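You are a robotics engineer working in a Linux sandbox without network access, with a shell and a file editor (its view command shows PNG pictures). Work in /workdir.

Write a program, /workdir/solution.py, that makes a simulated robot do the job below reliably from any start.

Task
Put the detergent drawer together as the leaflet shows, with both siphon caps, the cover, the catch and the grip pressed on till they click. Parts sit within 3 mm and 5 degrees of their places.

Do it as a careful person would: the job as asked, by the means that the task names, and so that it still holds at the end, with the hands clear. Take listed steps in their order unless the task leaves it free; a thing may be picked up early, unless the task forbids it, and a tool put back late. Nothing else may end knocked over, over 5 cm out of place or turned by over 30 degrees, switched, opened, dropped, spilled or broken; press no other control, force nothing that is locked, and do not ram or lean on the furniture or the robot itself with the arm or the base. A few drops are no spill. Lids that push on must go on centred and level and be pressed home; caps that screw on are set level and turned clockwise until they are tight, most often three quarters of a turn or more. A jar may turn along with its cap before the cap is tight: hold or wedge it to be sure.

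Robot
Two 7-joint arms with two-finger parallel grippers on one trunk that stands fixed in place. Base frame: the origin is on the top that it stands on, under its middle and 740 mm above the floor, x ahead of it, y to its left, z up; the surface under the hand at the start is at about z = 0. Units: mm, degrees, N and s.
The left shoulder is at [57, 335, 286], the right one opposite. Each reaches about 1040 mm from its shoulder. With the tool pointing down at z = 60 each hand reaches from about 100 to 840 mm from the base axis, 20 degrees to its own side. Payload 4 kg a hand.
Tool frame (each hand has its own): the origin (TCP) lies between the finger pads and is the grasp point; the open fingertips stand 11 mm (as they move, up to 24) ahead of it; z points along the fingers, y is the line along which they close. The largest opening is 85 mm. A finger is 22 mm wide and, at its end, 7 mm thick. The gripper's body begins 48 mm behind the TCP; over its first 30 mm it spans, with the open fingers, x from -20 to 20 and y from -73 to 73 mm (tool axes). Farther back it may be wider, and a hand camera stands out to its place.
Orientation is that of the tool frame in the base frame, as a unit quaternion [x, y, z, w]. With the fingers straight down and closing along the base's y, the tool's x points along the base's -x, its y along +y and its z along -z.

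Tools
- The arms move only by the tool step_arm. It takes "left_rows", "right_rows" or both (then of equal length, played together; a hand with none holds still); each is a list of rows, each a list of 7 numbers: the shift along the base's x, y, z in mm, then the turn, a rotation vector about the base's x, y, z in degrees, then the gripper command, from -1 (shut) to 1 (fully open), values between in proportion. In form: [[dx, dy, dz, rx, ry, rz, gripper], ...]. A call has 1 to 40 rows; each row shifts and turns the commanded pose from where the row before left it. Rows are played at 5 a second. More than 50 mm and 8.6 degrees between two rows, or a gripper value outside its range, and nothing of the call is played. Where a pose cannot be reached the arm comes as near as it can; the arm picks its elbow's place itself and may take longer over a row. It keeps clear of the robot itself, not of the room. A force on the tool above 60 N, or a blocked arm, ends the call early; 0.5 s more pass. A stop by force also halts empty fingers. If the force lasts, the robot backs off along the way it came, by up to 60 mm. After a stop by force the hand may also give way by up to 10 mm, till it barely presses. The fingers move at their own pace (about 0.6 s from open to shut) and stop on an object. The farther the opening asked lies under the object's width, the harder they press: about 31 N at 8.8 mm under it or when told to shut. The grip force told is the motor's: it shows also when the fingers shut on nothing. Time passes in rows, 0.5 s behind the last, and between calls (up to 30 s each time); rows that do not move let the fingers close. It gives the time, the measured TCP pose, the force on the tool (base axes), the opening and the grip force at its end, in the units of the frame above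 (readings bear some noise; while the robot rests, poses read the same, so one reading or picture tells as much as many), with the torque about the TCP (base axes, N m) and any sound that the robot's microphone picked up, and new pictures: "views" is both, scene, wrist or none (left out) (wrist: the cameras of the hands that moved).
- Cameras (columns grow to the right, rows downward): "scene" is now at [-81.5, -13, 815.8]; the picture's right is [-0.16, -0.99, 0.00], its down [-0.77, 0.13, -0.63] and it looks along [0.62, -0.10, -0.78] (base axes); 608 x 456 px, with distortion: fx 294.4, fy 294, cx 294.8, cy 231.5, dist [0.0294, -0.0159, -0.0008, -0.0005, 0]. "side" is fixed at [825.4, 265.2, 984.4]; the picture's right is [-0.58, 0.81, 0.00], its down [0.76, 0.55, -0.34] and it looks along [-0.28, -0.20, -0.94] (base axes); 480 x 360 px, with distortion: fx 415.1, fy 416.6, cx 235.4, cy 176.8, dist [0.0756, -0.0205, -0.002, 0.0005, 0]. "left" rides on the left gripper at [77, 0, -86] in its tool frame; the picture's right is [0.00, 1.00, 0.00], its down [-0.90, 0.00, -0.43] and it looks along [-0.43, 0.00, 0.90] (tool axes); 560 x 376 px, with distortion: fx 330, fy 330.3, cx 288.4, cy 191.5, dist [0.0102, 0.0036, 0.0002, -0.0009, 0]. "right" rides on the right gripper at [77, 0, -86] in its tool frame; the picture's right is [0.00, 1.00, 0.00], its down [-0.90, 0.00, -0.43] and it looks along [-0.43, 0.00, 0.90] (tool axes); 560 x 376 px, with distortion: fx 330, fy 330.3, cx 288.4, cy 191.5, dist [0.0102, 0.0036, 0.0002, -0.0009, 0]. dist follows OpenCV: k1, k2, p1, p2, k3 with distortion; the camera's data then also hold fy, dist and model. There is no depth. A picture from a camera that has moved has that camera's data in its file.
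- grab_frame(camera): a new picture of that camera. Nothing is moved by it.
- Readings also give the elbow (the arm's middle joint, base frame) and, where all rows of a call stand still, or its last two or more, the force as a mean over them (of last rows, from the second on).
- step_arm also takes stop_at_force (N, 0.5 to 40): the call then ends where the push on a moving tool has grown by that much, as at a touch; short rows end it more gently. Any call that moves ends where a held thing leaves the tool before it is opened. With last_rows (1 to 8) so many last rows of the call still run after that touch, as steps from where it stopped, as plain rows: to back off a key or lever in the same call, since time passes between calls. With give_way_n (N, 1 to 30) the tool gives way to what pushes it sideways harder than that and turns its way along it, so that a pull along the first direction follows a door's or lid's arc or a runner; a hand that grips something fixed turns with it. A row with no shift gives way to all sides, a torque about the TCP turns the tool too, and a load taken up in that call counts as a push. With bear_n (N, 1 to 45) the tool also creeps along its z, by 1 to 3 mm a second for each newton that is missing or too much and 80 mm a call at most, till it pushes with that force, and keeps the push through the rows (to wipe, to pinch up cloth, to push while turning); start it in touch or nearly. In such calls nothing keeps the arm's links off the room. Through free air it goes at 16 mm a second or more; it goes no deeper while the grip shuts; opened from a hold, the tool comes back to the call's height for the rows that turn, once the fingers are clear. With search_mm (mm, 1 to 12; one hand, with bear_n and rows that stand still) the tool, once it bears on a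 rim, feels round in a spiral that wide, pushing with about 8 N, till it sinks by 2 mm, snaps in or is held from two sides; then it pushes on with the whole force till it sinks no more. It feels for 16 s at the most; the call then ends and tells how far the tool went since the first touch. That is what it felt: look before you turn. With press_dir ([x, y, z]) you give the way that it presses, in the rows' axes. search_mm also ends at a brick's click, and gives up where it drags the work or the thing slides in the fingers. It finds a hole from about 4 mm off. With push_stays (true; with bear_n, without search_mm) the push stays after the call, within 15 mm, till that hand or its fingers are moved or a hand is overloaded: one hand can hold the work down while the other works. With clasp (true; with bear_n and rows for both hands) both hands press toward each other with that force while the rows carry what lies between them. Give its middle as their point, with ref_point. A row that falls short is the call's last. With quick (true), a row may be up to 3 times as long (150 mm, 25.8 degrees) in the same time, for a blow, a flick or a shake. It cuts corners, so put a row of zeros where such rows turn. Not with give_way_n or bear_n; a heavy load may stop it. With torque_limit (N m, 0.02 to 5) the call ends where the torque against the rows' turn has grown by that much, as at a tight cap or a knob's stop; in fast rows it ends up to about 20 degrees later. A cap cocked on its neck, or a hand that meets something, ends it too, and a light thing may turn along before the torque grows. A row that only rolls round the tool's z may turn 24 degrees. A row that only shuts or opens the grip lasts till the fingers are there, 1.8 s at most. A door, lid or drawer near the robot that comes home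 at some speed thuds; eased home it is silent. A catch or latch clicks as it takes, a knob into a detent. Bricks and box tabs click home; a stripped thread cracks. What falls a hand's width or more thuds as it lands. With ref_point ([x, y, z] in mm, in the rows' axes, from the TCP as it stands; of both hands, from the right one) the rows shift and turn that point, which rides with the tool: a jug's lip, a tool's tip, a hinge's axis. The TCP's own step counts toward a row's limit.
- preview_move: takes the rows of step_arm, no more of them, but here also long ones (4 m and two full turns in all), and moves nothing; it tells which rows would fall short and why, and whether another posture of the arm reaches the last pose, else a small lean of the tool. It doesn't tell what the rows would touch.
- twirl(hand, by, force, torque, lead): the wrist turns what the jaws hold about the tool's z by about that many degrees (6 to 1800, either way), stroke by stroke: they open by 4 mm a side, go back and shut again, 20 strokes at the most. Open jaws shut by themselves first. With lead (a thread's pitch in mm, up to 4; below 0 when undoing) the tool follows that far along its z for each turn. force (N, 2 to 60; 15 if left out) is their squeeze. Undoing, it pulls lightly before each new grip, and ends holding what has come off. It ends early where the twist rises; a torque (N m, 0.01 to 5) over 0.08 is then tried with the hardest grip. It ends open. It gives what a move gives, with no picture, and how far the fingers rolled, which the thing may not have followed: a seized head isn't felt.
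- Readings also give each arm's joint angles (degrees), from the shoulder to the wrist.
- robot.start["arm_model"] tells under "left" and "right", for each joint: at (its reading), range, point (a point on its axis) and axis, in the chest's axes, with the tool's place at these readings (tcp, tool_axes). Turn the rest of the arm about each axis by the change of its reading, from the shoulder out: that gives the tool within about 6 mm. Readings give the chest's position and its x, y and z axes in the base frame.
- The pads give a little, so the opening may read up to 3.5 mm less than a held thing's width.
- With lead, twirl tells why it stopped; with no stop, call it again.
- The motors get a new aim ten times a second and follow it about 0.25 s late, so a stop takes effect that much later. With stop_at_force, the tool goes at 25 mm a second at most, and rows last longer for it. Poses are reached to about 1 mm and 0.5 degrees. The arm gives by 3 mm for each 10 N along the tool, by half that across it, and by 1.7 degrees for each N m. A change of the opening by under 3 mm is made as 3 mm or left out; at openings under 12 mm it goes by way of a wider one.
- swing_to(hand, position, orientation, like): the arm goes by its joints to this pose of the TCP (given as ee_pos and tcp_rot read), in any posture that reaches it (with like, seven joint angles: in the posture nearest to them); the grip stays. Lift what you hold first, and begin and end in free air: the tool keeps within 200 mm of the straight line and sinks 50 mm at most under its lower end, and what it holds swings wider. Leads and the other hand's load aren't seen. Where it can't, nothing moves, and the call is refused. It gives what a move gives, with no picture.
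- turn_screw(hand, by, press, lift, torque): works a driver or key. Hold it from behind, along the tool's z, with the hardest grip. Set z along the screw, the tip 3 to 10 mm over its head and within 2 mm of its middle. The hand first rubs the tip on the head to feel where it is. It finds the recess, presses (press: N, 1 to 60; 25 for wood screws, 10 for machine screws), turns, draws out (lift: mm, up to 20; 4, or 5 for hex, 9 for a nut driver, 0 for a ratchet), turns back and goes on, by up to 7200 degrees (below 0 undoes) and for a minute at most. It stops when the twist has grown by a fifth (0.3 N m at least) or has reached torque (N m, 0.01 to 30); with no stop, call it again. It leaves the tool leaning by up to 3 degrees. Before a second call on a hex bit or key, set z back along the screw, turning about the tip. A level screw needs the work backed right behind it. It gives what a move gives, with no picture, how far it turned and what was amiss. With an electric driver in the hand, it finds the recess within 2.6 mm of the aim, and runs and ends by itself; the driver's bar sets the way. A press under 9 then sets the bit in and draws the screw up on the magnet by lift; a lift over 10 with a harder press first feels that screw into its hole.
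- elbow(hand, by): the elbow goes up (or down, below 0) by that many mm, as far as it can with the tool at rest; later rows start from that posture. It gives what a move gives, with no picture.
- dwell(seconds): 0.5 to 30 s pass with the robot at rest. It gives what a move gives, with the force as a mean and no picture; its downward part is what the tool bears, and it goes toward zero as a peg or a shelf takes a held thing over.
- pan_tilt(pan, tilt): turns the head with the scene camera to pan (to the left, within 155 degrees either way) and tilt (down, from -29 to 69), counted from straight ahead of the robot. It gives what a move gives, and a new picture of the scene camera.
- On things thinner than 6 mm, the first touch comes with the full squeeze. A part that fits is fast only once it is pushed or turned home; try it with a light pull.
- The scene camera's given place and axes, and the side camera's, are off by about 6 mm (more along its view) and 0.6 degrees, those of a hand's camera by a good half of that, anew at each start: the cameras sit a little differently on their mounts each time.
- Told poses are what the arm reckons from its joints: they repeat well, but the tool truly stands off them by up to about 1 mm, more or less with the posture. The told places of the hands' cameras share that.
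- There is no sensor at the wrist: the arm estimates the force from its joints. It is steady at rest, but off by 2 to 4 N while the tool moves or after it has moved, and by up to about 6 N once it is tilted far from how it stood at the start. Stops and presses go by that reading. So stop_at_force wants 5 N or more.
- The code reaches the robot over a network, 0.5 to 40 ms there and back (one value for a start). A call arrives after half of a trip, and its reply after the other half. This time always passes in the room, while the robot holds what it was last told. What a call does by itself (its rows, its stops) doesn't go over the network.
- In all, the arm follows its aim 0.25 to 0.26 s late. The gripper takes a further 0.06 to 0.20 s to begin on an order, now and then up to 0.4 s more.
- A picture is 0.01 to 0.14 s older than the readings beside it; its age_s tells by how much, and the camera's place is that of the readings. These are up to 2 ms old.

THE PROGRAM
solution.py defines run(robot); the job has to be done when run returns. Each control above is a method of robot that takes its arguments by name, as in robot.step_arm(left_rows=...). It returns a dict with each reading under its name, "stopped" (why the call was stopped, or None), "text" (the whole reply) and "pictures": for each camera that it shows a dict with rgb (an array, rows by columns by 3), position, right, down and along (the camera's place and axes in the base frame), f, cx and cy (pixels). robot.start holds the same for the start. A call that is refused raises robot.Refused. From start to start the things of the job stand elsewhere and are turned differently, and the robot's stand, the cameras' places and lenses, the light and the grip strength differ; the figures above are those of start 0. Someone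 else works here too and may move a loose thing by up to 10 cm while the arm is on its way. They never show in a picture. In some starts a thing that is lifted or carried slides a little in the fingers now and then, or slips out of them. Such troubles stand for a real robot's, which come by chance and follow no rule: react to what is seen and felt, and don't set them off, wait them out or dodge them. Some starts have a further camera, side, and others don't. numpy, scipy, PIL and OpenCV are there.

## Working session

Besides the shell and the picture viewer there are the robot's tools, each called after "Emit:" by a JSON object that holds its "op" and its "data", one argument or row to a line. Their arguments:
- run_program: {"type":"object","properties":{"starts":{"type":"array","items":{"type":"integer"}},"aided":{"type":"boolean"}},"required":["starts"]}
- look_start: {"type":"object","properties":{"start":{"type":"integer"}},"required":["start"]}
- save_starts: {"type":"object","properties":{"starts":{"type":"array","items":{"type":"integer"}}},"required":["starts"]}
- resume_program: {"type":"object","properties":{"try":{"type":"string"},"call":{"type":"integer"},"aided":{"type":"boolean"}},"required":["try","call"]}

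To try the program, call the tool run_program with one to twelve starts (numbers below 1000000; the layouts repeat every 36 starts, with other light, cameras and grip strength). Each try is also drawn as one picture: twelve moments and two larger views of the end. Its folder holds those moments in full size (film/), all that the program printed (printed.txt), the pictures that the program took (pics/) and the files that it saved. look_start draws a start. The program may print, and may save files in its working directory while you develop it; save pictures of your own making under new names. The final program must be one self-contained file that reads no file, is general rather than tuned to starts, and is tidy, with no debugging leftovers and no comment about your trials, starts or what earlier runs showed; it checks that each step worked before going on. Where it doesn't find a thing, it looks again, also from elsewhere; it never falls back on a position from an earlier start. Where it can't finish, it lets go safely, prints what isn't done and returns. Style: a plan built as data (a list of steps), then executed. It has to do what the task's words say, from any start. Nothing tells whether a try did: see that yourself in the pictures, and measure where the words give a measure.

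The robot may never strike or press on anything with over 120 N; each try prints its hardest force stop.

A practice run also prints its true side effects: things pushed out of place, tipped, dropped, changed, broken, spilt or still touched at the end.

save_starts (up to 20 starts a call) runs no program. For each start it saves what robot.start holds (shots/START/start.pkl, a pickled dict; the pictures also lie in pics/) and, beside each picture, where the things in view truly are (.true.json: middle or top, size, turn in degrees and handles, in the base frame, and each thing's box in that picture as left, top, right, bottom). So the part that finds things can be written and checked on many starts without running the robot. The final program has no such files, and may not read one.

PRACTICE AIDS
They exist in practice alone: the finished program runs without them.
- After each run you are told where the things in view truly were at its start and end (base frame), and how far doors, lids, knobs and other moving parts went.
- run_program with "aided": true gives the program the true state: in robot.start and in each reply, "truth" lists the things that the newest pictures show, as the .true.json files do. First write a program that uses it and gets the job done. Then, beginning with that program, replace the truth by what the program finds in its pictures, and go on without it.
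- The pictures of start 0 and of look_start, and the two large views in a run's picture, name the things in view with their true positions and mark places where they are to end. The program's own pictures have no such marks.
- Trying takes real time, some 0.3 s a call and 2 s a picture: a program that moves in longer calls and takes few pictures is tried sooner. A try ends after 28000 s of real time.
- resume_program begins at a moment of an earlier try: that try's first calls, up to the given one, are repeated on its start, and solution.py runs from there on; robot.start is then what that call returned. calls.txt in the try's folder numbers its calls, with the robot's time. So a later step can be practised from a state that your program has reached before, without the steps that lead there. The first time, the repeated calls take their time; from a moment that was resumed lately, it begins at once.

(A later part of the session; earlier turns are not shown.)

```bash
cd /workdir && cat src/d_vision.py src/e_rig.py
```

```text
# ---------------------------------------------------------------- seeing

def camera_pose(picture):
    T = pose(*picture["position"])
    T[:3, :3] = Rotation.from_matrix(np.stack([picture["right"], picture["down"], picture["along"]], 1)).as_matrix()
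    return T


class View:
    """A picture, its camera's pose, and the shapes (with their poses) that ride along in it: the fingers, then their load."""

    def __init__(self, picture, camera, own=()):
        self.lens, self.pose, self.own = picture, camera, own
        self.eye = self.pose[:3, 3]
        rgb = np.asarray(picture["rgb"], np.float32)
        self.size = np.array(rgb.shape[1::-1])
        self.image = cv2.GaussianBlur(255 * (rgb / 255) ** 0.7, (0, 0), 0.7)
        self.earlier, self.likenesses = [], {}
        self.grain = max(np.percentile(norm(self.image[1:] - self.image[:-1]), 40), 0.8)
        rgb = cv2.GaussianBlur(rgb, (0, 0), 0.8)
        self.light, self.clipped = np.log(rgb + 8), rgb > 245
        self.tint = self.light[..., ::2] - self.light[..., 1:2]
        self.table = np.zeros(2, np.float32)
        self.open = np.ones(rgb.shape[:2], np.float32)
        self.open = self.past(own)

    def past(self, among):
        """The part of the picture that these shapes, at their poses, leave open."""
        mask = np.ones_like(self.open)
        for shape, T in among:
            for solid in shape.solids:
                corners = self.pixels(apply(T, solid.corners)).clip(-2000, 2000)
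                cv2.fillConvexPoly(mask, cv2.convexHull(corners.astype(np.int32)), 0)
        return self.open * cv2.erode(mask, np.ones((5, 5)))

    def pixels(self, points):
        x, y, z = np.moveaxis((points - self.eye) @ self.pose[:3, :3], -1, 0)
        z = np.maximum(z, 0.25 * np.hypot(x, y) + 1e-6)
        x, y = x / z, y / z
        k1, k2, p1, p2 = self.lens["dist"][:4]
        r = np.minimum(x * x + y * y, 2.5)
        bulge = 1 + k1 * r + k2 * r * r
        return np.stack([self.lens["f"] * (x * bulge + 2 * p1 * x * y + p2 * (r + 2 * x * x)) + self.lens["cx"],
                         self.lens["fy"] * (y * bulge + 2 * p2 * x * y + p1 * (r + 2 * y * y)) + self.lens["cy"]], -1)

    def sample(self, layer, points):
        """A layer of the picture at a grid of points; zero outside the picture."""
        return cv2.remap(layer, np.atleast_3d(self.pixels(points)).astype(np.float32), None, cv2.INTER_LINEAR)

    def shows(self, points):
        return self.sample(self.open, np.reshape(points, (1, -1, 3)))[0] > 0.9

    def tint_near(self, colour):
        """The pixels' tints less the table's, an overexposed channel being taken as bright as that colour would make it."""
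        wanted = np.float32(np.insert(self.table + colour, 1, 0))
        excess = self.light - wanted
        light = self.light + self.clipped * np.minimum(excess.max(-1, keepdims=True) - excess, 0.35)
        return np.where(self.clipped.all(-1, keepdims=True), np.float32(WHITE), light[..., ::2] - light[..., 1:2] - self.table)

    def likeness(self, colours):
        """How much each pixel is of one of these colours, from 0 to 1."""
        for red, blue in set(colours) - set(self.likenesses):
            tint = self.tint_near((red, blue))
            along, across = (tint @ np.float32(axis) / (red * red + blue * blue) for axis in ((red, blue), (-blue, red)))
            self.likenesses[red, blue] = np.minimum(np.minimum(along - 0.35, 1.8 - along) / 0.25, (0.45 - abs(across)) / 0.15).clip(0, 1)
        return np.max([self.likenesses[colour] for colour in colours], 0)

    def edge_field(self):
        """For each pixel the nearby edge, as a vector of twice its normal's angle; only edges that the earlier images share."""
        fields = []
        for image in (self.image, *self.earlier):
            gx, gy = (cv2.Sobel(image, -1, *order) / 8 for order in ((1, 0), (0, 1)))
            size = np.hypot(norm(gx), norm(gy))
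            weight = (size > 0.8 * cv2.dilate(size, np.ones((3, 3)))) * self.open / (size ** 2 + 40)
            fields.append(cv2.GaussianBlur(np.dstack([(gx * gx - gy * gy).sum(-1) * weight, (2 * gx * gy).sum(-1) * weight]), (0, 0), 1.2))
        return np.where((norm(fields[0]) < norm(fields[-1]))[..., None], fields[0], fields[-1])

    def bare(self):
        """How much each pixel is of the table's colour, from 0 to 1."""
        return np.clip(2.5 - norm(self.tint_near((0, 0))) / 0.035, 0, 1).astype(np.float32)


def commonest_tint(view, points, expected=None):
    tints = view.sample(view.tint, points[None])[0][view.shows(points)]
    if expected is not None:
        tints = np.vstack([tints[norm(tints - expected) < 0.17], expected])
    counts, *bins = np.histogram2d(*tints.T, [np.arange(-0.6, 0.8, 0.01)] * 2)
    counts = ndimage.gaussian_filter(counts, 1.5)
    peak = [b[i] for b, i in zip(bins, np.unravel_index(counts.argmax(), counts.shape))]
    return np.median(tints[norm(tints - peak) < 0.05], 0)


@dataclass
class Fit:
    """A pose, the share of the expected edges that show, their length in pixels, and that of the plain ones among them."""
    pose: np.ndarray
    support: float
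    length: float
    evidence: float = 0.0

    @property
    def score(self):
        return (self.support - 0.45) * self.length


def edges_near(shape, T, view, reach, among, index=None):
    """For the edge points that view should show: the nearest edge in the picture, its offset and weight."""
    if index is None:
        index = shape.seen_from(apply(inverse(T), view.eye))
        for other, at in [*among, *view.own]:
            if len(index):
                index = index[~other.hides(apply(inverse(at), view.eye), apply(inverse(at) @ T, shape.points[index]), 0.8)]
    at = view.pixels(apply(T, shape.points[index]))
    inside = ((at > 5) & (at < view.size - 6)).all(1)
    index, at = index[inside], at[inside]
    if not len(index):
        return None
    step = view.pixels(apply(T, shape.points[index] + shape.steps[index])) - at
    along = unit(step)
    across = along[:, ::-1] * (-1, 1)
    offsets = np.arange(-reach - 1, reach + 1.01, 0.5)
    lines = at[:, None] + offsets[:, None] * across[:, None]
    profiles = np.mean([[cv2.remap(image, (lines + a * along[:, None]).astype(np.float32), None, cv2.INTER_CUBIC,
                                   borderMode=cv2.BORDER_REPLICATE) for image in (view.image, *view.earlier)] for a in (-1.5, 0, 1.5)], 0)
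    slope = 1 / np.mean(1 / (norm(profiles[:, :, 2:] - profiles[:, :, :-2]) + 0.01), 0)
    before, here, after, offsets = slope[:, :-2], slope[:, 1:-1], slope[:, 2:], offsets[2:-2]
    peaks = np.where((here >= before) & (here > after), here * np.exp(-(offsets / reach) ** 2), 0)
    best = np.arange(len(index)), peaks.argmax(1)
    offset = offsets[best[1]] + 0.25 * (before[best] - after[best]) / np.minimum(before[best] - 2 * here[best] + after[best], -1e-6)
    strength = np.where(peaks[best] > 0, here[best], 0)
    washed_out = profiles[0, :, 2 * reach:2 * reach + 5].mean(-1).min(1) > 243
    return dict(view=view, points=shape.points[index], found=at + offset.clip(-reach, reach)[:, None] * across, across=across,
                length=norm(step) * np.where(washed_out, 0.2, 1), clear=np.clip(strength / view.grain / 2 - 1, 0, 1),
                strong=np.clip(strength / 25, 0, 1))


def fit(shape, start, views, give, frame=None, reaches=(6, 3, 2, 2), among=(), index=None):
    """Moves shape from start onto the edges in the views; give is how far it may go along and about frame's axes."""
    frame = pose(*apply(start, shape.middle)) if frame is None else frame
    local, move, give = inverse(frame) @ start, np.zeros(6), np.asarray(give, float)

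    def misfit(move, edges):
        T = frame @ pose(*move) @ local
        return np.concatenate([((e["view"].pixels(apply(T, e["points"])) - e["found"]) * e["across"]).sum(1) for e in edges])

    for reach in reaches:
        edges = [e for view in views if (e := edges_near(shape, frame @ pose(*move) @ local, view, reach, among, index))]
        if not edges:
            return Fit(start, 0.0, 0.0)
        length, clear, strong = (np.concatenate([e[key] for e in edges]) for key in ("length", "clear", "strong"))
        trust = length * clear * strong / max(length.sum(), 100) * 400 / reach
        for _ in range(4):
            error = misfit(move, edges)
            J = np.stack([misfit(move + 0.01 * step, edges) - error for step in np.eye(6)], 1) * 100
            weight = trust / (1 + (error / (0.25 * reach)) ** 2)
            move = move - np.linalg.solve(J.T @ (J * weight[:, None]) + np.diag(give ** -2), J.T @ (error * weight) + move / give ** 2)
    agree = clear * np.clip(2 - abs(misfit(move, edges)) / 0.6, 0, 1)
    return Fit(frame @ pose(*move) @ local, agree @ length / length.sum(), length.sum(), (agree * np.sqrt(strong)) @ length)


def in_batches(function, items):
    return np.concatenate([function(items[k:k + 100]) for k in range(0, len(items), 100)])


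def fit_widely(shape, start, view, give, frame, ranges, among=()):
    """The fit near start, unless one of the moves that ranges span (along and about frame's axes) leads to a clearly better one."""
    index = shape.seen_from(apply(inverse(start), view.eye))
    at = view.pixels(apply(start, shape.points[index]))
    index = index[((at > -30) & (at < view.size + 30)).all(1)]
    if not len(index):
        return Fit(start, 0.0, 0.0)
    index = index[::len(index) // 250 + 1]
    points = apply(start, shape.points[index])
    step = view.pixels(apply(start, shape.points[index] + shape.steps[index])) - view.pixels(points)
    normals = np.c_[step[:, 1] ** 2 - step[:, 0] ** 2, -2 * step[:, 0] * step[:, 1]] / (norm(step)[:, None] + 1e-6)
    moves = np.array(list(itertools.product(*ranges)), float)
    field = view.edge_field() * view.past(among)[..., None]

    def score(moves):
        turned = apply(inverse(frame), points) @ Rotation.from_rotvec(moves[:, 3:], degrees=True).as_matrix().transpose(0, 2, 1)
        return (view.sample(field, apply(frame, turned + moves[:, None, :3])) * normals).sum((1, 2))

    scores = in_batches(score, moves)
    peaks = np.flatnonzero(scores == ndimage.maximum_filter(scores.reshape([len(r) for r in ranges]), 5).ravel())
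    starts = [frame @ pose(*moves[k]) @ inverse(frame) @ start for k in peaks[np.argsort(-scores[peaks])[:4]]]
    fits = [fit(shape, T, [view], give, frame, (3, 2, 2), among) for T in (start, *starts)]
    away = [norm(apply(f.pose, shape.corners) - apply(start, shape.corners)).max() for f in fits]
    return max(zip(fits, away), key=lambda pair: pair[0].evidence / max(pair[0].length, fits[0].length, 1) - 0.06 * np.sqrt(pair[1]))[0]


def calibrate(picture, opening):
    """The pose of a hand's camera in the tool's frame, from where it sees its own fingers."""
    view, fingers = View(picture, NOMINAL_CAMERA), finger_shape(opening)
    marks = np.flatnonzero(fingers.marked)
    slope = np.hypot(*[norm(cv2.Sobel(view.image, -1, *order)) for order in ((1, 0), (0, 1))])
    slope = cv2.GaussianBlur(slope.clip(0, 150), (0, 0), 1)
    shifts = np.array(list(itertools.product(np.arange(-8, 8.1, 0.5), np.arange(-8, 8.1, 0.5), np.arange(-15, 15.1, 1.5))))
    shifts = shifts @ view.pose[:3, :3].T
    seen = in_batches(lambda some: view.sample(slope, fingers.points[marks] + some[:, None]).mean(1), shifts)
    found = fit(fingers, pose(*shifts[seen.argmax()]), [view], (5, 5, 5, 0.3, 0.3, 0.3), view.pose, (3, 2, 2), index=marks)
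    return inverse(found.pose) @ view.pose


def outline_template(shape, T, level, eyes, cell):
    """What the outlines seen from all eyes enclose of the plane at height level (above 0), and a rim round it (below 0)."""
    corners = apply(T, shape.corners)
    corners[:, :2] -= apply(T, shape.middle)[:2]
    outlines = [corners[:, :2] + (level - corners[:, 2:]) * (eye[:2] - corners[:, :2]) / (eye[2] - corners[:, 2:]) for eye in eyes]
    half = int((min(abs(o).max() for o in outlines) + 10) / cell) + 1
    inside = np.ones((2 * half + 1,) * 2, np.float32)
    for outline in outlines:
        inside *= cv2.fillConvexPoly(inside * 0, cv2.convexHull(((outline / cell + half) * 16).astype(np.int32)), 1, cv2.LINE_8, 4)
    rim = cv2.dilate(inside, np.ones((3, 3)), iterations=int(7 / cell)) - inside
    return inside / inside.sum() - rim / rim.sum()


def outline_matches(kind, rest, views, centre, extent, yaws, count=1, among=(), bounds=()):
    """The poses of that rest, within extent of centre, whose outline best fits the kind's colour in all views."""
    near = extent < 40
    level = kind.level or min(apply(rest, kind.shape.middle)[2], apply(rest, kind.shape.corners)[:, 2].mean())
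    cell = (1.0 if near else 2.0) * (1 if kind.shape.radius < 60 else 2)
    steps = np.arange(-int((extent + kind.shape.radius + 15) / cell), int((extent + kind.shape.radius + 15) / cell) + 1) * cell
    grid = np.stack(np.broadcast_arrays(steps + centre[0], steps[:, None] + centre[1], level), -1)
    seen = np.array([view.sample(view.past(among), grid) > 0.9 for view in views])
    like = np.array([view.sample(view.likeness(kind.colours), grid) for view in views])
    inland = np.min([offset - grid @ side for side, offset in bounds] + [np.full(grid.shape[:2], np.inf)], 0)
    hull = np.where(seen.any(0) & (inland > 30), np.where(seen, like, 1).min(0), 0.3).astype(np.float32)
    eyes = [view.eye - (*centre[:2], 0) for view in views if near and view.shows((*centre[:2], level))[0]] or [np.array([0, 0, 1e5])]
    turned = [pose(rz=yaw) @ rest for yaw in yaws]
    scores = np.array([cv2.filter2D(hull, -1, outline_template(kind.shape, T, level, eyes, cell), borderType=cv2.BORDER_REPLICATE)
                       for T in turned])
    best = np.where((norm(grid[..., :2] - centre[:2]) <= extent) & (inland > 65), scores.max(0), -1)
    matches = []
    for _ in range(count):
        at = np.unravel_index(best.argmax(), best.shape)
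        if best[at] > 0.25:
            T = turned[scores[:, at[0], at[1]].argmax()]
            matches.append(shifted(T, (*(grid[at] - apply(T, kind.shape.middle))[:2], 0)))
        best[norm(grid - grid[at]) < 0.6 * kind.shape.radius] = -1
    return matches


def colour_share(kind, T, views):
    """How much of the thing's middle has its colour, where the views show it."""
    inner = apply(T, (kind.shape.points + kind.shape.middle) / 2)
    like = np.concatenate([view.sample(view.likeness(kind.colours), inner[None])[0][view.shows(inner)] for view in views])
    return like.mean() if len(like) else 0.0


def spun(T, shape, degrees):
    """T turned about the upright through the shape's middle."""
    middle = pose(*apply(T, shape.middle))
    return middle @ pose(rz=degrees) @ inverse(middle) @ T


def settle(kind, guess, views, among=(), riders=()):
    """The fit of a thing that rests near guess; riders are shapes that sit on it, with their poses in its frame."""
    shape = kind.shape
    views = [view for view in views if view.shows(apply(guess, shape.points)).mean() > 0.25]
    if not views:
        return Fit(guess, 0.0, 0.0)
    spin = 0 if kind.turns > 2 and abs(guess[2, 2]) > 0.9 else 12
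    if kind is LEAFLET:
        starts = [fit_against_table(shape, guess, views)]
    else:
        starts = outline_matches(kind, guess, views, apply(guess, shape.middle), 16, range(-spin, spin + 1, 3)) + [guess]
    give, among = (8, 8, 1 if shape.radius > 50 else 0.2, 0.3, 0.3, spin + 0.1), [*among, *[(rider, starts[0] @ T) for rider, T in riders]]
    found = max((fit(shape, T, views, give, among=among) for T in starts), key=lambda f: f.score)
    if len(views) > 1:
        each = [fit(shape, found.pose, [view], (2, 2, 1, 0.3, 0.3, 0.5), reaches=(3, 2), among=among) for view in views]
        length = sum(f.length for f in each)
        found = Fit(found.pose, sum(f.support * f.length for f in each) / max(length, 1), length)
    return found if colour_share(kind, found.pose, views) > max(0.2, 1.15 - found.support) else Fit(guess, 0.0, 0.0)


def search(kind, rests, views, centre, extent, among, bounds, riders=()):
    """All fits of a kind of thing that rests within extent of centre."""
    fits = []
    for rest in rests:
        upright = abs(rest[2, 2]) > 0.9
        yaws = [0] if upright and kind.turns > 2 else range(0, 180, 10)
        for T in outline_matches(kind, rest, views, centre, extent, yaws, 4, among, bounds):
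            for turn in (0,) if upright and kind.turns > 1 else (0, 180):
                guess = spun(T, kind.shape, turn)
                if kind is not LEAFLET or guess[:3, 1] @ (guess[:3, 3] - centre) > 0:    # it leans back from the work
                    fits.append(settle(kind, guess, views, among, riders))
    return fits


def fit_against_table(shape, start, views):
    """Fits only the outline that a large thing has against the table, whatever is printed on it."""
    outlines = [copy.copy(view) for view in views]
    for view in outlines:
        view.image = np.dstack([cv2.GaussianBlur(cv2.medianBlur(view.bare(), 5), (0, 0), 1) * 100] * 3)
    return fit(shape, start, outlines, (40, 40, 1, 0.3, 0.3, 10), reaches=(40, 20, 10, 5)).pose


def hollow(kind, T, view):
    """How much darker than its rim the socket of a part at T looks, from 0 to 1; None if it is hidden."""
    circle, socket = np.array([about_z(a)[:, 0] for a in range(0, 360, 15)]), np.r_[kind.socket, 0]
    points = apply(T, [circle * size for size in (0.25 * socket, 0.5 * socket, 0.75 * socket, (socket + kind.shape.high) / 2)])
    if angle(view.eye - T[:3, 3], -T[:3, 2]) > 62 or view.shows(points).mean() < 0.9:
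        return None
    light = view.sample(view.image, points).sum(-1)
    return 1 - np.percentile(light[:3], 30) / np.median(light[3])


# ---------------------------------------------------------------- the robot

@dataclass
class Hold:
    """A part in the fingers, with its pose in the tool's frame as taken, after its last slide, and as last seen.

    It slides the way that it is pulled; down is that way's angle about the tool's y when it was taken.
    """
    thing: Thing
    width: float
    down: float
    taken: np.ndarray
    settled: np.ndarray
    seen: np.ndarray
    image: np.ndarray = None
    poor: bool = False


class Arm:
    """One arm: its readings, its camera's calibration, and what it holds."""

    def __init__(self, name, start):
        chest = pose(*start["chest position"])
        chest[:3, :3] = np.array(start["chest axes"]).T
        self.name, self.chain = name, Chain(start["arm_model"][name], chest)
        self.asked, self.hold = 85.0, None
        self.read(start)
        self.camera, self.table = calibrate(start["pictures"][name], self.opening), None

    def read(self, reply):
        self.joints = np.array(reply[self.name + "_joint angles"], float)
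        self.opening = float(reply[self.name + "_grip_width"])
        self.force = np.array(reply[self.name + "_ft_force"], float)
        self.tool = pose(*reply[self.name + "_ee_pos"])
        self.tool[:3, :3] = Rotation.from_quat(reply[self.name + "_tcp_rot"]).as_matrix()

    def links(self, joints):
        """The tool's pose, and balls that fill the upper arm (the first five), the forearm and the wrist."""
        tool, points, _ = self.chain.forward(joints)
        shoulder, elbow, wrist = points[1::2]
        centres = np.vstack([np.linspace(shoulder, elbow, 6)[1:], np.linspace(elbow, wrist, 6)[1:],
                             np.linspace(wrist, apply(tool, (0, 0, -200)), 3)[1:]])
        return tool, np.c_[centres, np.full(len(centres), 52.0)]


class Rig:
    """The robot's calls.  Each move notices when a held part is gone."""

    def __init__(self, robot):
        self.robot = robot
        self.arms = [Arm(name, robot.start) for name in ("left", "right")]
        self.clicks = 0

    def listen(self, reply):
        self.clicks += any(sound in str(reply.get("heard")) for sound in ("snap", "click"))
        return reply

    def call(self, tool, **arguments):
        reply = self.listen(getattr(self.robot, tool)(**arguments))
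        trace(tool, reply)  #DBG
        for arm in self.arms:
            arm.read(reply)
        for arm in self.arms:
            if arm.hold:
                thing = arm.hold.thing
                thing.pose = arm.tool @ arm.hold.seen
                if arm.opening < min(0.5 * arm.hold.width, 3) or "left the" in str(reply["stopped"]):
                    arm.hold, thing.astray = None, True
                    raise Failed(f"the {thing.name} has left the fingers")
        return reply

    def step(self, arm, goal, pace=20.0, rest=0, **options):
        """Moves the tool straight to goal by pace mm a row; tells whether something stopped it."""
        shift, turn = goal[:3, 3] - arm.tool[:3, 3], turn_between(arm.tool, goal)
        count = int(np.clip(np.ceil(max(norm(shift) / pace, norm(turn) / 5)), 1, 40 - rest))
        rows = np.zeros((count + rest, 7))
        rows[:count, :6], rows[:, 6] = np.r_[shift, turn] / count, arm.asked / 42.5 - 1
        return bool(self.call("step_arm", **{arm.name + "_rows": rows.tolist()}, **options)["stopped"])

    def bear(self, arm, force, **options):
        """Pushes straight down with so many newtons."""
        rows = [[0, 0, 0, 0, 0, 0, arm.asked / 42.5 - 1]] * 8
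        return self.call("step_arm", **{arm.name + "_rows": rows}, bear_n=force, press_dir=[0, 0, -1], **options)

    def swing(self, arm, joints, start=None):
        """Moves the joints to a posture, in shorter swings where a long one is refused."""
        start, goal = arm.joints if start is None else start, arm.chain.forward(joints)[0]
        try:
            self.call("swing_to", hand=arm.name, position=goal[:3, 3].tolist(), like=joints.tolist(),
                      orientation=Rotation.from_matrix(goal[:3, :3]).as_quat().tolist())
        except self.robot.Refused:
            note("refused", start, joints)  #DBG
            if abs(joints - start).max() < 10:
                self.step(arm, goal, 5, stop_at_force=15)
            else:
                self.swing(arm, (start + joints) / 2, start)
                self.swing(arm, joints, (start + joints) / 2)
        if norm(arm.tool[:3, 3] - goal[:3, 3]) > 8 or norm(turn_between(arm.tool, goal)) > 4:
            raise Failed(f"the {arm.name} arm did not get there")

    def set_fingers(self, arm, opening):
        if opening != arm.asked:
            arm.asked = opening
            self.step(arm, arm.tool)

    def picture(self, arm):
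        """A picture from the hand's camera, which also tells the tool's turn more finely than the readings do."""
        self.call("dwell", seconds=0.5)
        picture = self.listen(self.robot.grab_frame(camera=arm.name))["pictures"][arm.name]
        arm.tool[:3, :3] = (camera_pose(picture) @ inverse(NOMINAL_CAMERA))[:3, :3]
        return picture
```

```bash
cd /workdir && cat src/f_room.py src/g_planner.py src/i_plan.py
```

```text
# ---------------------------------------------------------------- the room, and ways through it

CELL = 5.0
GROUND = np.stack(np.broadcast_arrays(np.arange(-300, 1201, CELL), np.arange(-900, 1101, CELL)[:, None], 0.0), -1)
CLUTTER_HEIGHT = 45
WANTED_MARGIN = 20


def placed(balls, T):
    return np.c_[apply(T, balls[:, :3]), balls[:, 3]]


def gap_between(balls, others):
    return (norm(balls[:, None, :3] - others[:, :3]) - balls[:, 3:] - others[:, 3]).min()


def bare_table(view):
    """The cells of GROUND where view shows the table top; its seams are bridged."""
    return cv2.morphologyEx(view.sample(view.bare() * view.open, GROUND), cv2.MORPH_CLOSE, np.ones((3, 3))) > 0.5


def table_axes(top):
    """The directions along and across a long table, from points on it: its long edges run straight."""
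    turns = np.array([about_z(a) for a in np.arange(-90, 90, 0.5)])
    across = top @ turns[:, :, 1].T
    low, high = across.min(0), across.max(0)
    at_edge = ((across < low + 25) | (across > high - 25)).sum(0)
    return turns[(at_edge * (high - low < 1.2 * (high - low).min())).argmax()].T[:2]


class Room:
    """What the arms have to keep clear of: the table, walls along it, the things on it and each other."""

    def __init__(self, arms, scene):
        self.arms = arms
        self.things = [Thing("trunk", TRUNK, pose())] + [Thing("column", COLUMN, pose(*arm.chain.shoulder[:2])) for arm in arms]
        self.from_clutter = np.full(GROUND.shape[:2], 1e3)
        radius = norm(GROUND)
        scene.table = commonest_tint(scene, GROUND[(radius > 120) & (radius < 380)])
        self.tint, wide = scene.table, GROUND * 1.7
        self.top = wide[ndimage.binary_opening(scene.sample(scene.bare(), wide) > 0.5, iterations=3)]
        self.along, self.across = table_axes(self.top)
        self.edges = [(side, (self.top @ side).max()) for side in (self.across, -self.across)]
        self.walls = [(side, max(offset - 35, *(arm.chain.shoulder @ side + 70 for arm in arms))) for side, offset in self.edges]

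    def shapes(self, but=()):
        return [(t.kind.shape, t.pose) for t in self.things if t.pose is not None and t not in but]

    def map_clutter(self, views):
        """Marks what is neither bare table nor a known thing."""
        seen = np.any([view.sample(view.past(self.shapes()), GROUND) > 0.9 for view in views], 0)
        clutter = ndimage.binary_opening(seen & ~np.any([bare_table(view) for view in views], 0), np.ones((3, 3)))
        self.from_clutter = CELL * (ndimage.distance_transform_edt(~clutter) - 0.5)

    def gap(self, balls, but=()):
        """How near the balls come to anything but the table top and the arms; 40 at the most."""
        centres, radii = balls[:, :3], balls[:, 3]
        cells = np.rint((centres[:, :2] - GROUND[0, 0, :2]) / CELL).astype(int).clip(0, np.array(GROUND.shape[1::-1]) - 1)
        gaps = [40, (np.maximum(self.from_clutter[cells[:, 1], cells[:, 0]], centres[:, 2] - CLUTTER_HEIGHT) - radii).min()]
        gaps += [(offset - centres @ side - radii).min() for side, offset in self.walls]
        for thing in self.things:
            if thing.pose is not None and thing not in but:
                shape, local = thing.kind.shape, (centres - thing.pose[:3, 3]) @ thing.pose[:3, :3]
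                near = np.maximum(shape.low - local, local - shape.high).max(1) - radii < 40
                if near.any():
                    gaps.append((shape.distance(local[near]) - radii[near]).min() - thing.kind.berth)
        return min(gaps)

    def parked(self, arm):
        """A posture high above the work, close to the arm's own shoulder."""
        return np.array([heading(self.along), 0, 0, 52, 0, 102, 90]) * arm.chain.signs

    def arm_gap(self, arm, joints, hand, but=()):
        """How near the arm and the balls in its hand come to anything, the other arm being parked."""
        other = self.arms[arm is self.arms[0]]
        other_tool, other_links = other.links(self.parked(other))
        other_links = np.vstack([other_links, placed(np.array([[0, 0, -30, 75], [25, 0, -130, 90]]), other_tool)])
        tool, links = arm.links(joints)
        hand = placed(hand, tool)
        bulky = hand[hand[:, 3] > 10]
        return min(self.gap(np.vstack([links[2:], hand]), but), gap_between(np.vstack([links, bulky]), other_links) - 15,
                   gap_between(bulky, links[:5]) - 10, (np.vstack([links, bulky]) @ (0, 0, 1, -1)).min() - 3)

    def posture(self, arm, tool, hand, also=(), but=()):
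        """Joints for tool, and for each pose in also as reached from there, all clear and within range; or None."""
        best = None
        for swivel in (0, 20, -20, 40, -40, 60, -60):
            joints = arm.chain.posture(tool, swivel)
            if joints is None or arm.chain.ease(joints) < 4:
                continue
            joints = arm.chain.follow(joints, tool, 2, keep=2)
            postures = [joints] + [arm.chain.follow(joints, T, 4) for T in also]
            slack = min(map(arm.chain.ease, postures))
            if slack > (best[0] + 3 if best else 5) and all(self.arm_gap(arm, q, hand, but) > 1.5 for q in postures):
                best = slack, postures
                if slack > 14:
                    break

    def sweep(self, arm, first, last, lift, straight):
        """Postures from first to last, the tool raised by lift on the way; it goes straight, or as the joints swing it."""
        start, end = (arm.chain.forward(q)[0][:3, 3] for q in (first, last))
        count = int(max(abs(last - first).max() / 6, norm(end - start) / 15, lift / 6, 1)) + 1
        postures = [first]
        for share in np.arange(1, count) / count:
            joints, place = first + share * (last - first), start + share * (end - start)
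            place[2] += lift * min(1, 5 * share, 5 - 5 * share)
            if not straight:
                swung = arm.chain.forward(joints)[0][:3, 3]
                place = np.r_[swung[:2], max(swung[2], place[2])]
            postures.append(arm.chain.brought(joints, place))
        return postures + [last]

    def route(self, arm, first, last, hand, but=(), loaded=False):
        """The postures of a clear way from first to last, or None; a load goes straight and low if it can."""
        def hand_gap(joints):
            balls = placed(hand, arm.chain.forward(joints)[0])
            return min(self.gap(balls, but), (balls @ (0, 0, 1, -1)).min())

        def room_for_arm(joints):
            return min(self.arm_gap(arm, joints, hand, but), 5 * arm.chain.slack(joints))

        least, start, end = min(1, room_for_arm(first), room_for_arm(last)) - 1, hand_gap(first) - 1.5, hand_gap(last) - 1.5
        best = 0, None
        for straight, lift in itertools.product((loaded, not loaded), (0, 30, 60, 100, 160, 240)):
            postures = self.sweep(arm, first, last, lift, straight)
            margin = WANTED_MARGIN
            for k, joints in enumerate(postures[1:-1], 1):
                gap = hand_gap(joints)
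                if gap < min(start + 3 * k, end + 3 * (len(postures) - 1 - k)):
                    margin = min(margin, gap)
                if margin <= best[0] or room_for_arm(joints) < least:
                    break
            else:
                best = margin + 4, postures
                if best[0] >= WANTED_MARGIN:
                    break
        return best[1] and thinned(arm.chain, best[1], np.clip(best[0] / 2, 3, 8))


def thinned(chain, postures, tolerance):
    """The few postures between which plain joint moves stay near the way that all of them make (elbow and wrist less so)."""
    def marks(joints):
        tool, points, _ = chain.forward(joints)
        return tool[:3, 3], points[3] / 2, points[5] / 2

    places, kept, first = [marks(q) for q in postures], [], 0
    while first < len(postures) - 1:
        last = first + 1
        for end in range(first + 2, len(postures)):
            between = np.linspace(postures[first], postures[end], end - first + 1)
            stray = np.array([marks(q) for q in between[1:-1]]) - places[first + 1:end]
            if norm(stray).max() > tolerance or abs(postures[end] - postures[first]).max() > 100:
                break
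            last = end
        kept.append(postures[last])
        first = last
    return kept


# ---------------------------------------------------------------- choosing hands and grasps

SPREAD = 14        # how much wider than a part the fingers open
APPROACH = 60      # how far before a part the hand stops to look
LIFT = 75          # how high a part is lifted off the table
REGRASP_COST = 22
SWITCH_COST = 5


@dataclass
class Seat:
    """A part's place on the thing named on.  The part meets its guide mouth above there, and may be let go of loose above."""
    on: str
    pose: np.ndarray
    mouth: float
    loose: float
    click: bool = False


@dataclass
class Stance:
    """Postures for taking or leaving a part: at it, backed off along the fingers, and lifted clear."""
    at: np.ndarray
    back: np.ndarray
    up: np.ndarray


@dataclass
class Move:
    """One carry of a part; grasp is the tool's pose in the part's frame.  Without take, the part is in the hand already."""
    arm: Arm
    grasp: np.ndarray
    width: float
    take: Stance
    leave: Stance
    target: np.ndarray
    seated: bool
    cost: float


@functools.cache
def grasps(kind):
    """All grasps of a kind: tool poses in its frame, widths, costs, and numbers shared by those that differ in depth only."""
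    found = []
    face = np.array([(x, 0, -z) for x in np.arange(-10, 11, 1.0) for z in np.arange(0.5, 30, 1.0)])
    for number, pinch in enumerate(kind.pinches):
        balls = gripper_balls(min(pinch.width + SPREAD, 85), pinch.width)
        place = pose(*pinch.point) @ {"x": pose(rz=90), "y": pose(), "z": pose(rx=90)}[pinch.axis]
        for group, (flip, lean) in enumerate(itertools.product((0, 180), np.arange(-180, 180, 7.5))):
            for depth in pinch.depth - np.arange(0, 11, 1.25):
                tip = place @ pose(rz=flip) @ pose(ry=180 + lean) @ pose(z=depth)
                area = min((kind.shape.distance(apply(tip, face + (0, side * (pinch.width / 2 - 0.4), 0))) < 0).sum() for side in (-1, 1))
                T = tip @ pose(z=-fingertip(pinch.width))
                if area > 12 and (kind.shape.distance(apply(T, balls[:, :3])) - balls[:, 3]).min() > 1:
                    end_on = max(22 - angle((T @ NOMINAL_CAMERA)[:3, 3], (0, 0, 1)), 0)
                    cost = pinch.cost + 250 / area + 0.3 * (pinch.depth - depth) + 0.7 * end_on
                    found += [(pose(rz=180 * k / pinch.copies) @ T, pinch.width, cost, group + 100 * k + 10000 * number)
                              for k in range(pinch.copies)]
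    return found


def load_balls(kind):
    points = kind.shape.points[::len(kind.shape.points) // 70 + 1]
    return np.c_[points, np.zeros(len(points))]


def reach_cost(arm, tools):
    """A first guess at how hard these tool poses are to reach; infinite where they are out of reach."""
    wrists = tools[:, :3, 3] - arm.chain.hand * tools[:, :3, 2] - arm.chain.shoulder
    near, far = norm(wrists), norm(wrists + (0, 0, 80))
    cost = np.clip((far - 690) / 8, 0, None) + np.clip((300 - near) / 15, 0, None)
    return np.where((np.maximum(near, far) < 728) & (np.minimum(near, far) > 255) & (tools[:, 2, 2] < -0.4), cost, np.inf)


def tilt(tools):
    return np.degrees(np.arccos(np.clip(-tools[..., 2, 2], -1, 1)))


def shunned(avoid, arm, tool):
    """Whether that arm has already failed at a pose like this."""
    return any(arm is a and norm(turn_between(tool, T)) < 20 and norm((tool - T)[:3, 3]) < 90 for a, T in avoid)


class Planner:
    """Finds the next carry that brings a part to its seat, by way of the table where one grasp will not do."""

    def __init__(self, room, thing, base, seat, arm, avoid):
        self.room, self.thing, self.seat, self.arm, self.avoid = room, thing, seat, arm, avoid
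        in_hand = [(inverse(arm.hold.seen), arm.opening, np.inf, -1)] if arm.hold else []
        self.tools, self.widths, self.costs, self.groups = map(np.array, zip(*grasps(thing.kind), *in_hand))
        self.tips = fingertip(self.widths)
        self.seats = [base.pose @ seat.pose @ pose(rz=360 * k / thing.kind.turns) for k in range(thing.kind.turns)]
        self.seat_costs = {arm: [self.guess(arm, raised(T, seat.loose), 4) for T in self.seats] for arm in room.arms}
        self.stances = {}

    def guess(self, arm, T, weight=1):
        """A first guess at the cost of each grasp of the part at pose T."""
        tools = T @ self.tools
        lowest = tools[:, 2, 3] + self.tips * tools[:, 2, 2] - 11 * abs(tools[:, 2, 0]) - (self.widths / 2 + 14) * abs(tools[:, 2, 1])
        clear = (lowest > np.where(self.groups < 0, -4, 1)) & (abs(tools[:, 2, 1]) < 0.3)
        for side, offset in self.room.walls:
            clear &= (tools[:, :3, 3] - arm.chain.hand * tools[:, :3, 2]) @ side < offset - 55
        return np.where(clear, reach_cost(arm, tools) + weight * (tilt(tools) / 15) ** 2, np.inf)

    def stance(self, arm, T, grasp, seated):
        key = arm, T.tobytes(), grasp
        if key not in self.stances:
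            tool = raised(T, self.seat.loose * seated) @ self.tools[grasp]
            rise = max(self.seat.mouth - self.seat.loose + 30, 50) if seated else LIFT
            hand = gripper_balls(min(self.widths[grasp] + SPREAD * (0.6 if seated else 1), 85), self.widths[grasp])
            way_in = np.vstack([placed(hand, tool @ pose(z=-d)) for d in (0, 20, 40)])
            postures = None
            if not shunned(self.avoid, arm, tool) and self.room.gap(way_in, [self.thing]) > 1.5:
                postures = self.room.posture(arm, tool, hand, (tool @ pose(z=-APPROACH), raised(tool, rise)), [self.thing])
            self.stances[key] = postures and Stance(*postures)
        return self.stances[key]

    def moves(self, source, targets, seated, last_arm):
        """The carries from source (None: the hand) to any of targets, the cheapest first."""
        options = []
        for arm in self.room.arms:
            if source is None:
                taking = np.where((self.groups < 0) & (arm is last_arm), 0, np.inf)
            else:
                taking = self.guess(arm, source) + self.costs + SWITCH_COST * (arm is not last_arm)
            for k, target in enumerate(targets):
                cost = taking + (self.seat_costs[arm][k] if seated else self.guess(arm, target))
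                order = np.argsort(cost)[:np.isfinite(cost).sum()]
                ahead = 0 if seated or not len(order) else self.outlook(target)
                options += [(cost[g] + ahead, cost[g], arm, g, target) for g in order[np.unique(self.groups[order], return_index=True)[1]]]
        for _, cost, arm, grasp, target in sorted(options, key=lambda option: option[0])[:6000]:
            take = None if source is None else self.stance(arm, source, grasp, False)
            leave = (take or source is None) and self.stance(arm, target, grasp, seated)
            if leave:
                swing = abs(leave.up - (take.up if take else arm.joints)).max()
                yield Move(arm, self.tools[grasp], self.widths[grasp], take, leave, target, seated, cost + swing / 30)

    def outlook(self, T):
        """A first guess at the cost of going on from pose T to the seat."""
        direct = min((self.guess(arm, T) + self.costs + np.min(self.seat_costs[arm], 0)).min() for arm in self.room.arms)
        way = norm((T - self.seats[0])[:2, 3]) + norm((T - self.thing.pose)[:2, 3])
        return min(direct, 100 + 40 * (1 - T[2, 2])) + way / 100

    def spots(self, toppling=False):
        """Poses in which the part can be put down on the bare table; with toppling, also those in which it will not stay."""
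        kind, room = self.thing.kind, self.room
        places = [u * room.along + w * room.across for u in range(150, 760, 25) for w in range(-250, 301, 25)]
        gaps = [room.gap(np.array([[*place[:2], z, kind.shape.radius] for z in (5, 25)]), [self.thing]) for place in places]
        chosen = []
        for gap, place in sorted(zip(gaps, places), key=lambda p: norm(p[1] - self.thing.middle) / 12 - p[0]):
            if gap > 12 and all(norm(place - other) > 90 for other in chosen):
                chosen.append(place)
        poses = []
        for rest in kind.rests if toppling or kind.shape.high[0] > 5 else kind.rests[1:]:
            for place, yaw in itertools.product(chosen[:8], range(0, 360, 15 if rest[2, 2] > 0.9 and kind.turns > 2 else 30)):
                T = pose(rz=yaw) @ rest
                poses.append(shifted(T, place - apply(T, kind.shape.middle) * (1, 1, 0)))
        return poses

    def best(self, source, last_arm, stops):
        """The first carry of the cheapest way found with at most so many stops, and the whole way's cost."""
        direct = min(itertools.islice(self.moves(source, self.seats, True, last_arm), 12), key=lambda move: move.cost, default=None)
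        best = (direct, direct.cost) if direct else (None, np.inf)
        if stops and best[1] > REGRASP_COST + 10:
            tried = []
            for move in self.moves(source, self.spots(), False, last_arm):
                if all(norm((move.target - T)[:3, 3]) > 1 or angle(move.target[:3, 2], T[:3, 2]) > 1 for T in tried):
                    tried.append(move.target)
                    cost = move.cost + REGRASP_COST + self.best(move.target, move.arm, stops - 1)[1]
                    if cost < np.inf or len(tried) > 5:
                        return (move, cost) if cost < best[1] else best
        return best

    def put_away(self):
        """A move that frees the hand, or None."""
        return next((move for toppling in (False, True) for move in self.moves(None, self.spots(toppling), False, self.arm)), None)

    def next_move(self):
        if self.arm.hold:
            onward = None if self.arm.hold.poor else self.best(None, self.arm, 0)[0]
            move = onward or self.put_away()
        else:
            move = self.best(self.thing.pose, self.arm, 1)[0] or self.best(self.thing.pose, self.arm, 2)[0]
        if not move:
            raise Failed(f"no grasp takes the {self.thing.name} to its seat")
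        return move


# ---------------------------------------------------------------- the plan

# What stands on the table, and in which of its rests; each is looked for among the ones before it.
THINGS = [("leaflet", LEAFLET, 0), ("body", BODY, 0), ("stand", STAND, 0), ("liquid flap", FLAP, 0), ("powder comb", COMB, 0),
          ("softener cover", COVER, 0), ("front panel", PANEL, 0), ("release catch", CATCH, 0), ("first siphon cap", CAP, 1),
          ("second siphon cap", CAP, 1), ("grip", GRIP, 0)]

# The leaflet's steps, in its order.
PLAN = [
    (Job.survey, THINGS),
    (Job.mount, "powder comb", Seat("body", pose(-70, -31.5, 4), mouth=46, loose=6)),
    (Job.mount, "liquid flap", Seat("body", pose(45, -31.5, 4), mouth=46, loose=6)),
    (Job.mount, "first siphon cap", Seat("body", pose(-88, 31.5, 4), mouth=32, loose=16, click=True)),
    (Job.mount, "second siphon cap", Seat("body", pose(-32, 31.5, 4), mouth=32, loose=16, click=True)),
    (Job.mount, "softener cover", Seat("body", pose(-60, 31.5, 45.5), mouth=4.5, loose=1, click=True)),
    (Job.mount, "release catch", Seat("body", pose(60, 31.5, 40), mouth=12, loose=3, click=True)),
    (Job.mount, "front panel", Seat("body", pose(135.5, 0, 1), mouth=49, loose=1)),
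    (Job.mount, "grip", Seat("front panel", pose(0, 0, 70), mouth=10, loose=3, click=True)),
    (Job.clear_hands,),
]


def run(robot):
    job = Job(robot)
    for number, (skill, *arguments) in enumerate(PLAN):
        try:
            skill(job, *arguments)
        except Failed as failure:
            left = [step[1] for step in PLAN[number:] if step[0] is Job.mount]
            print(f"Stopped, as {failure}.  Not fitted: {', '.join(left) or 'nothing'}.")
            job.clear_hands()
            return
```

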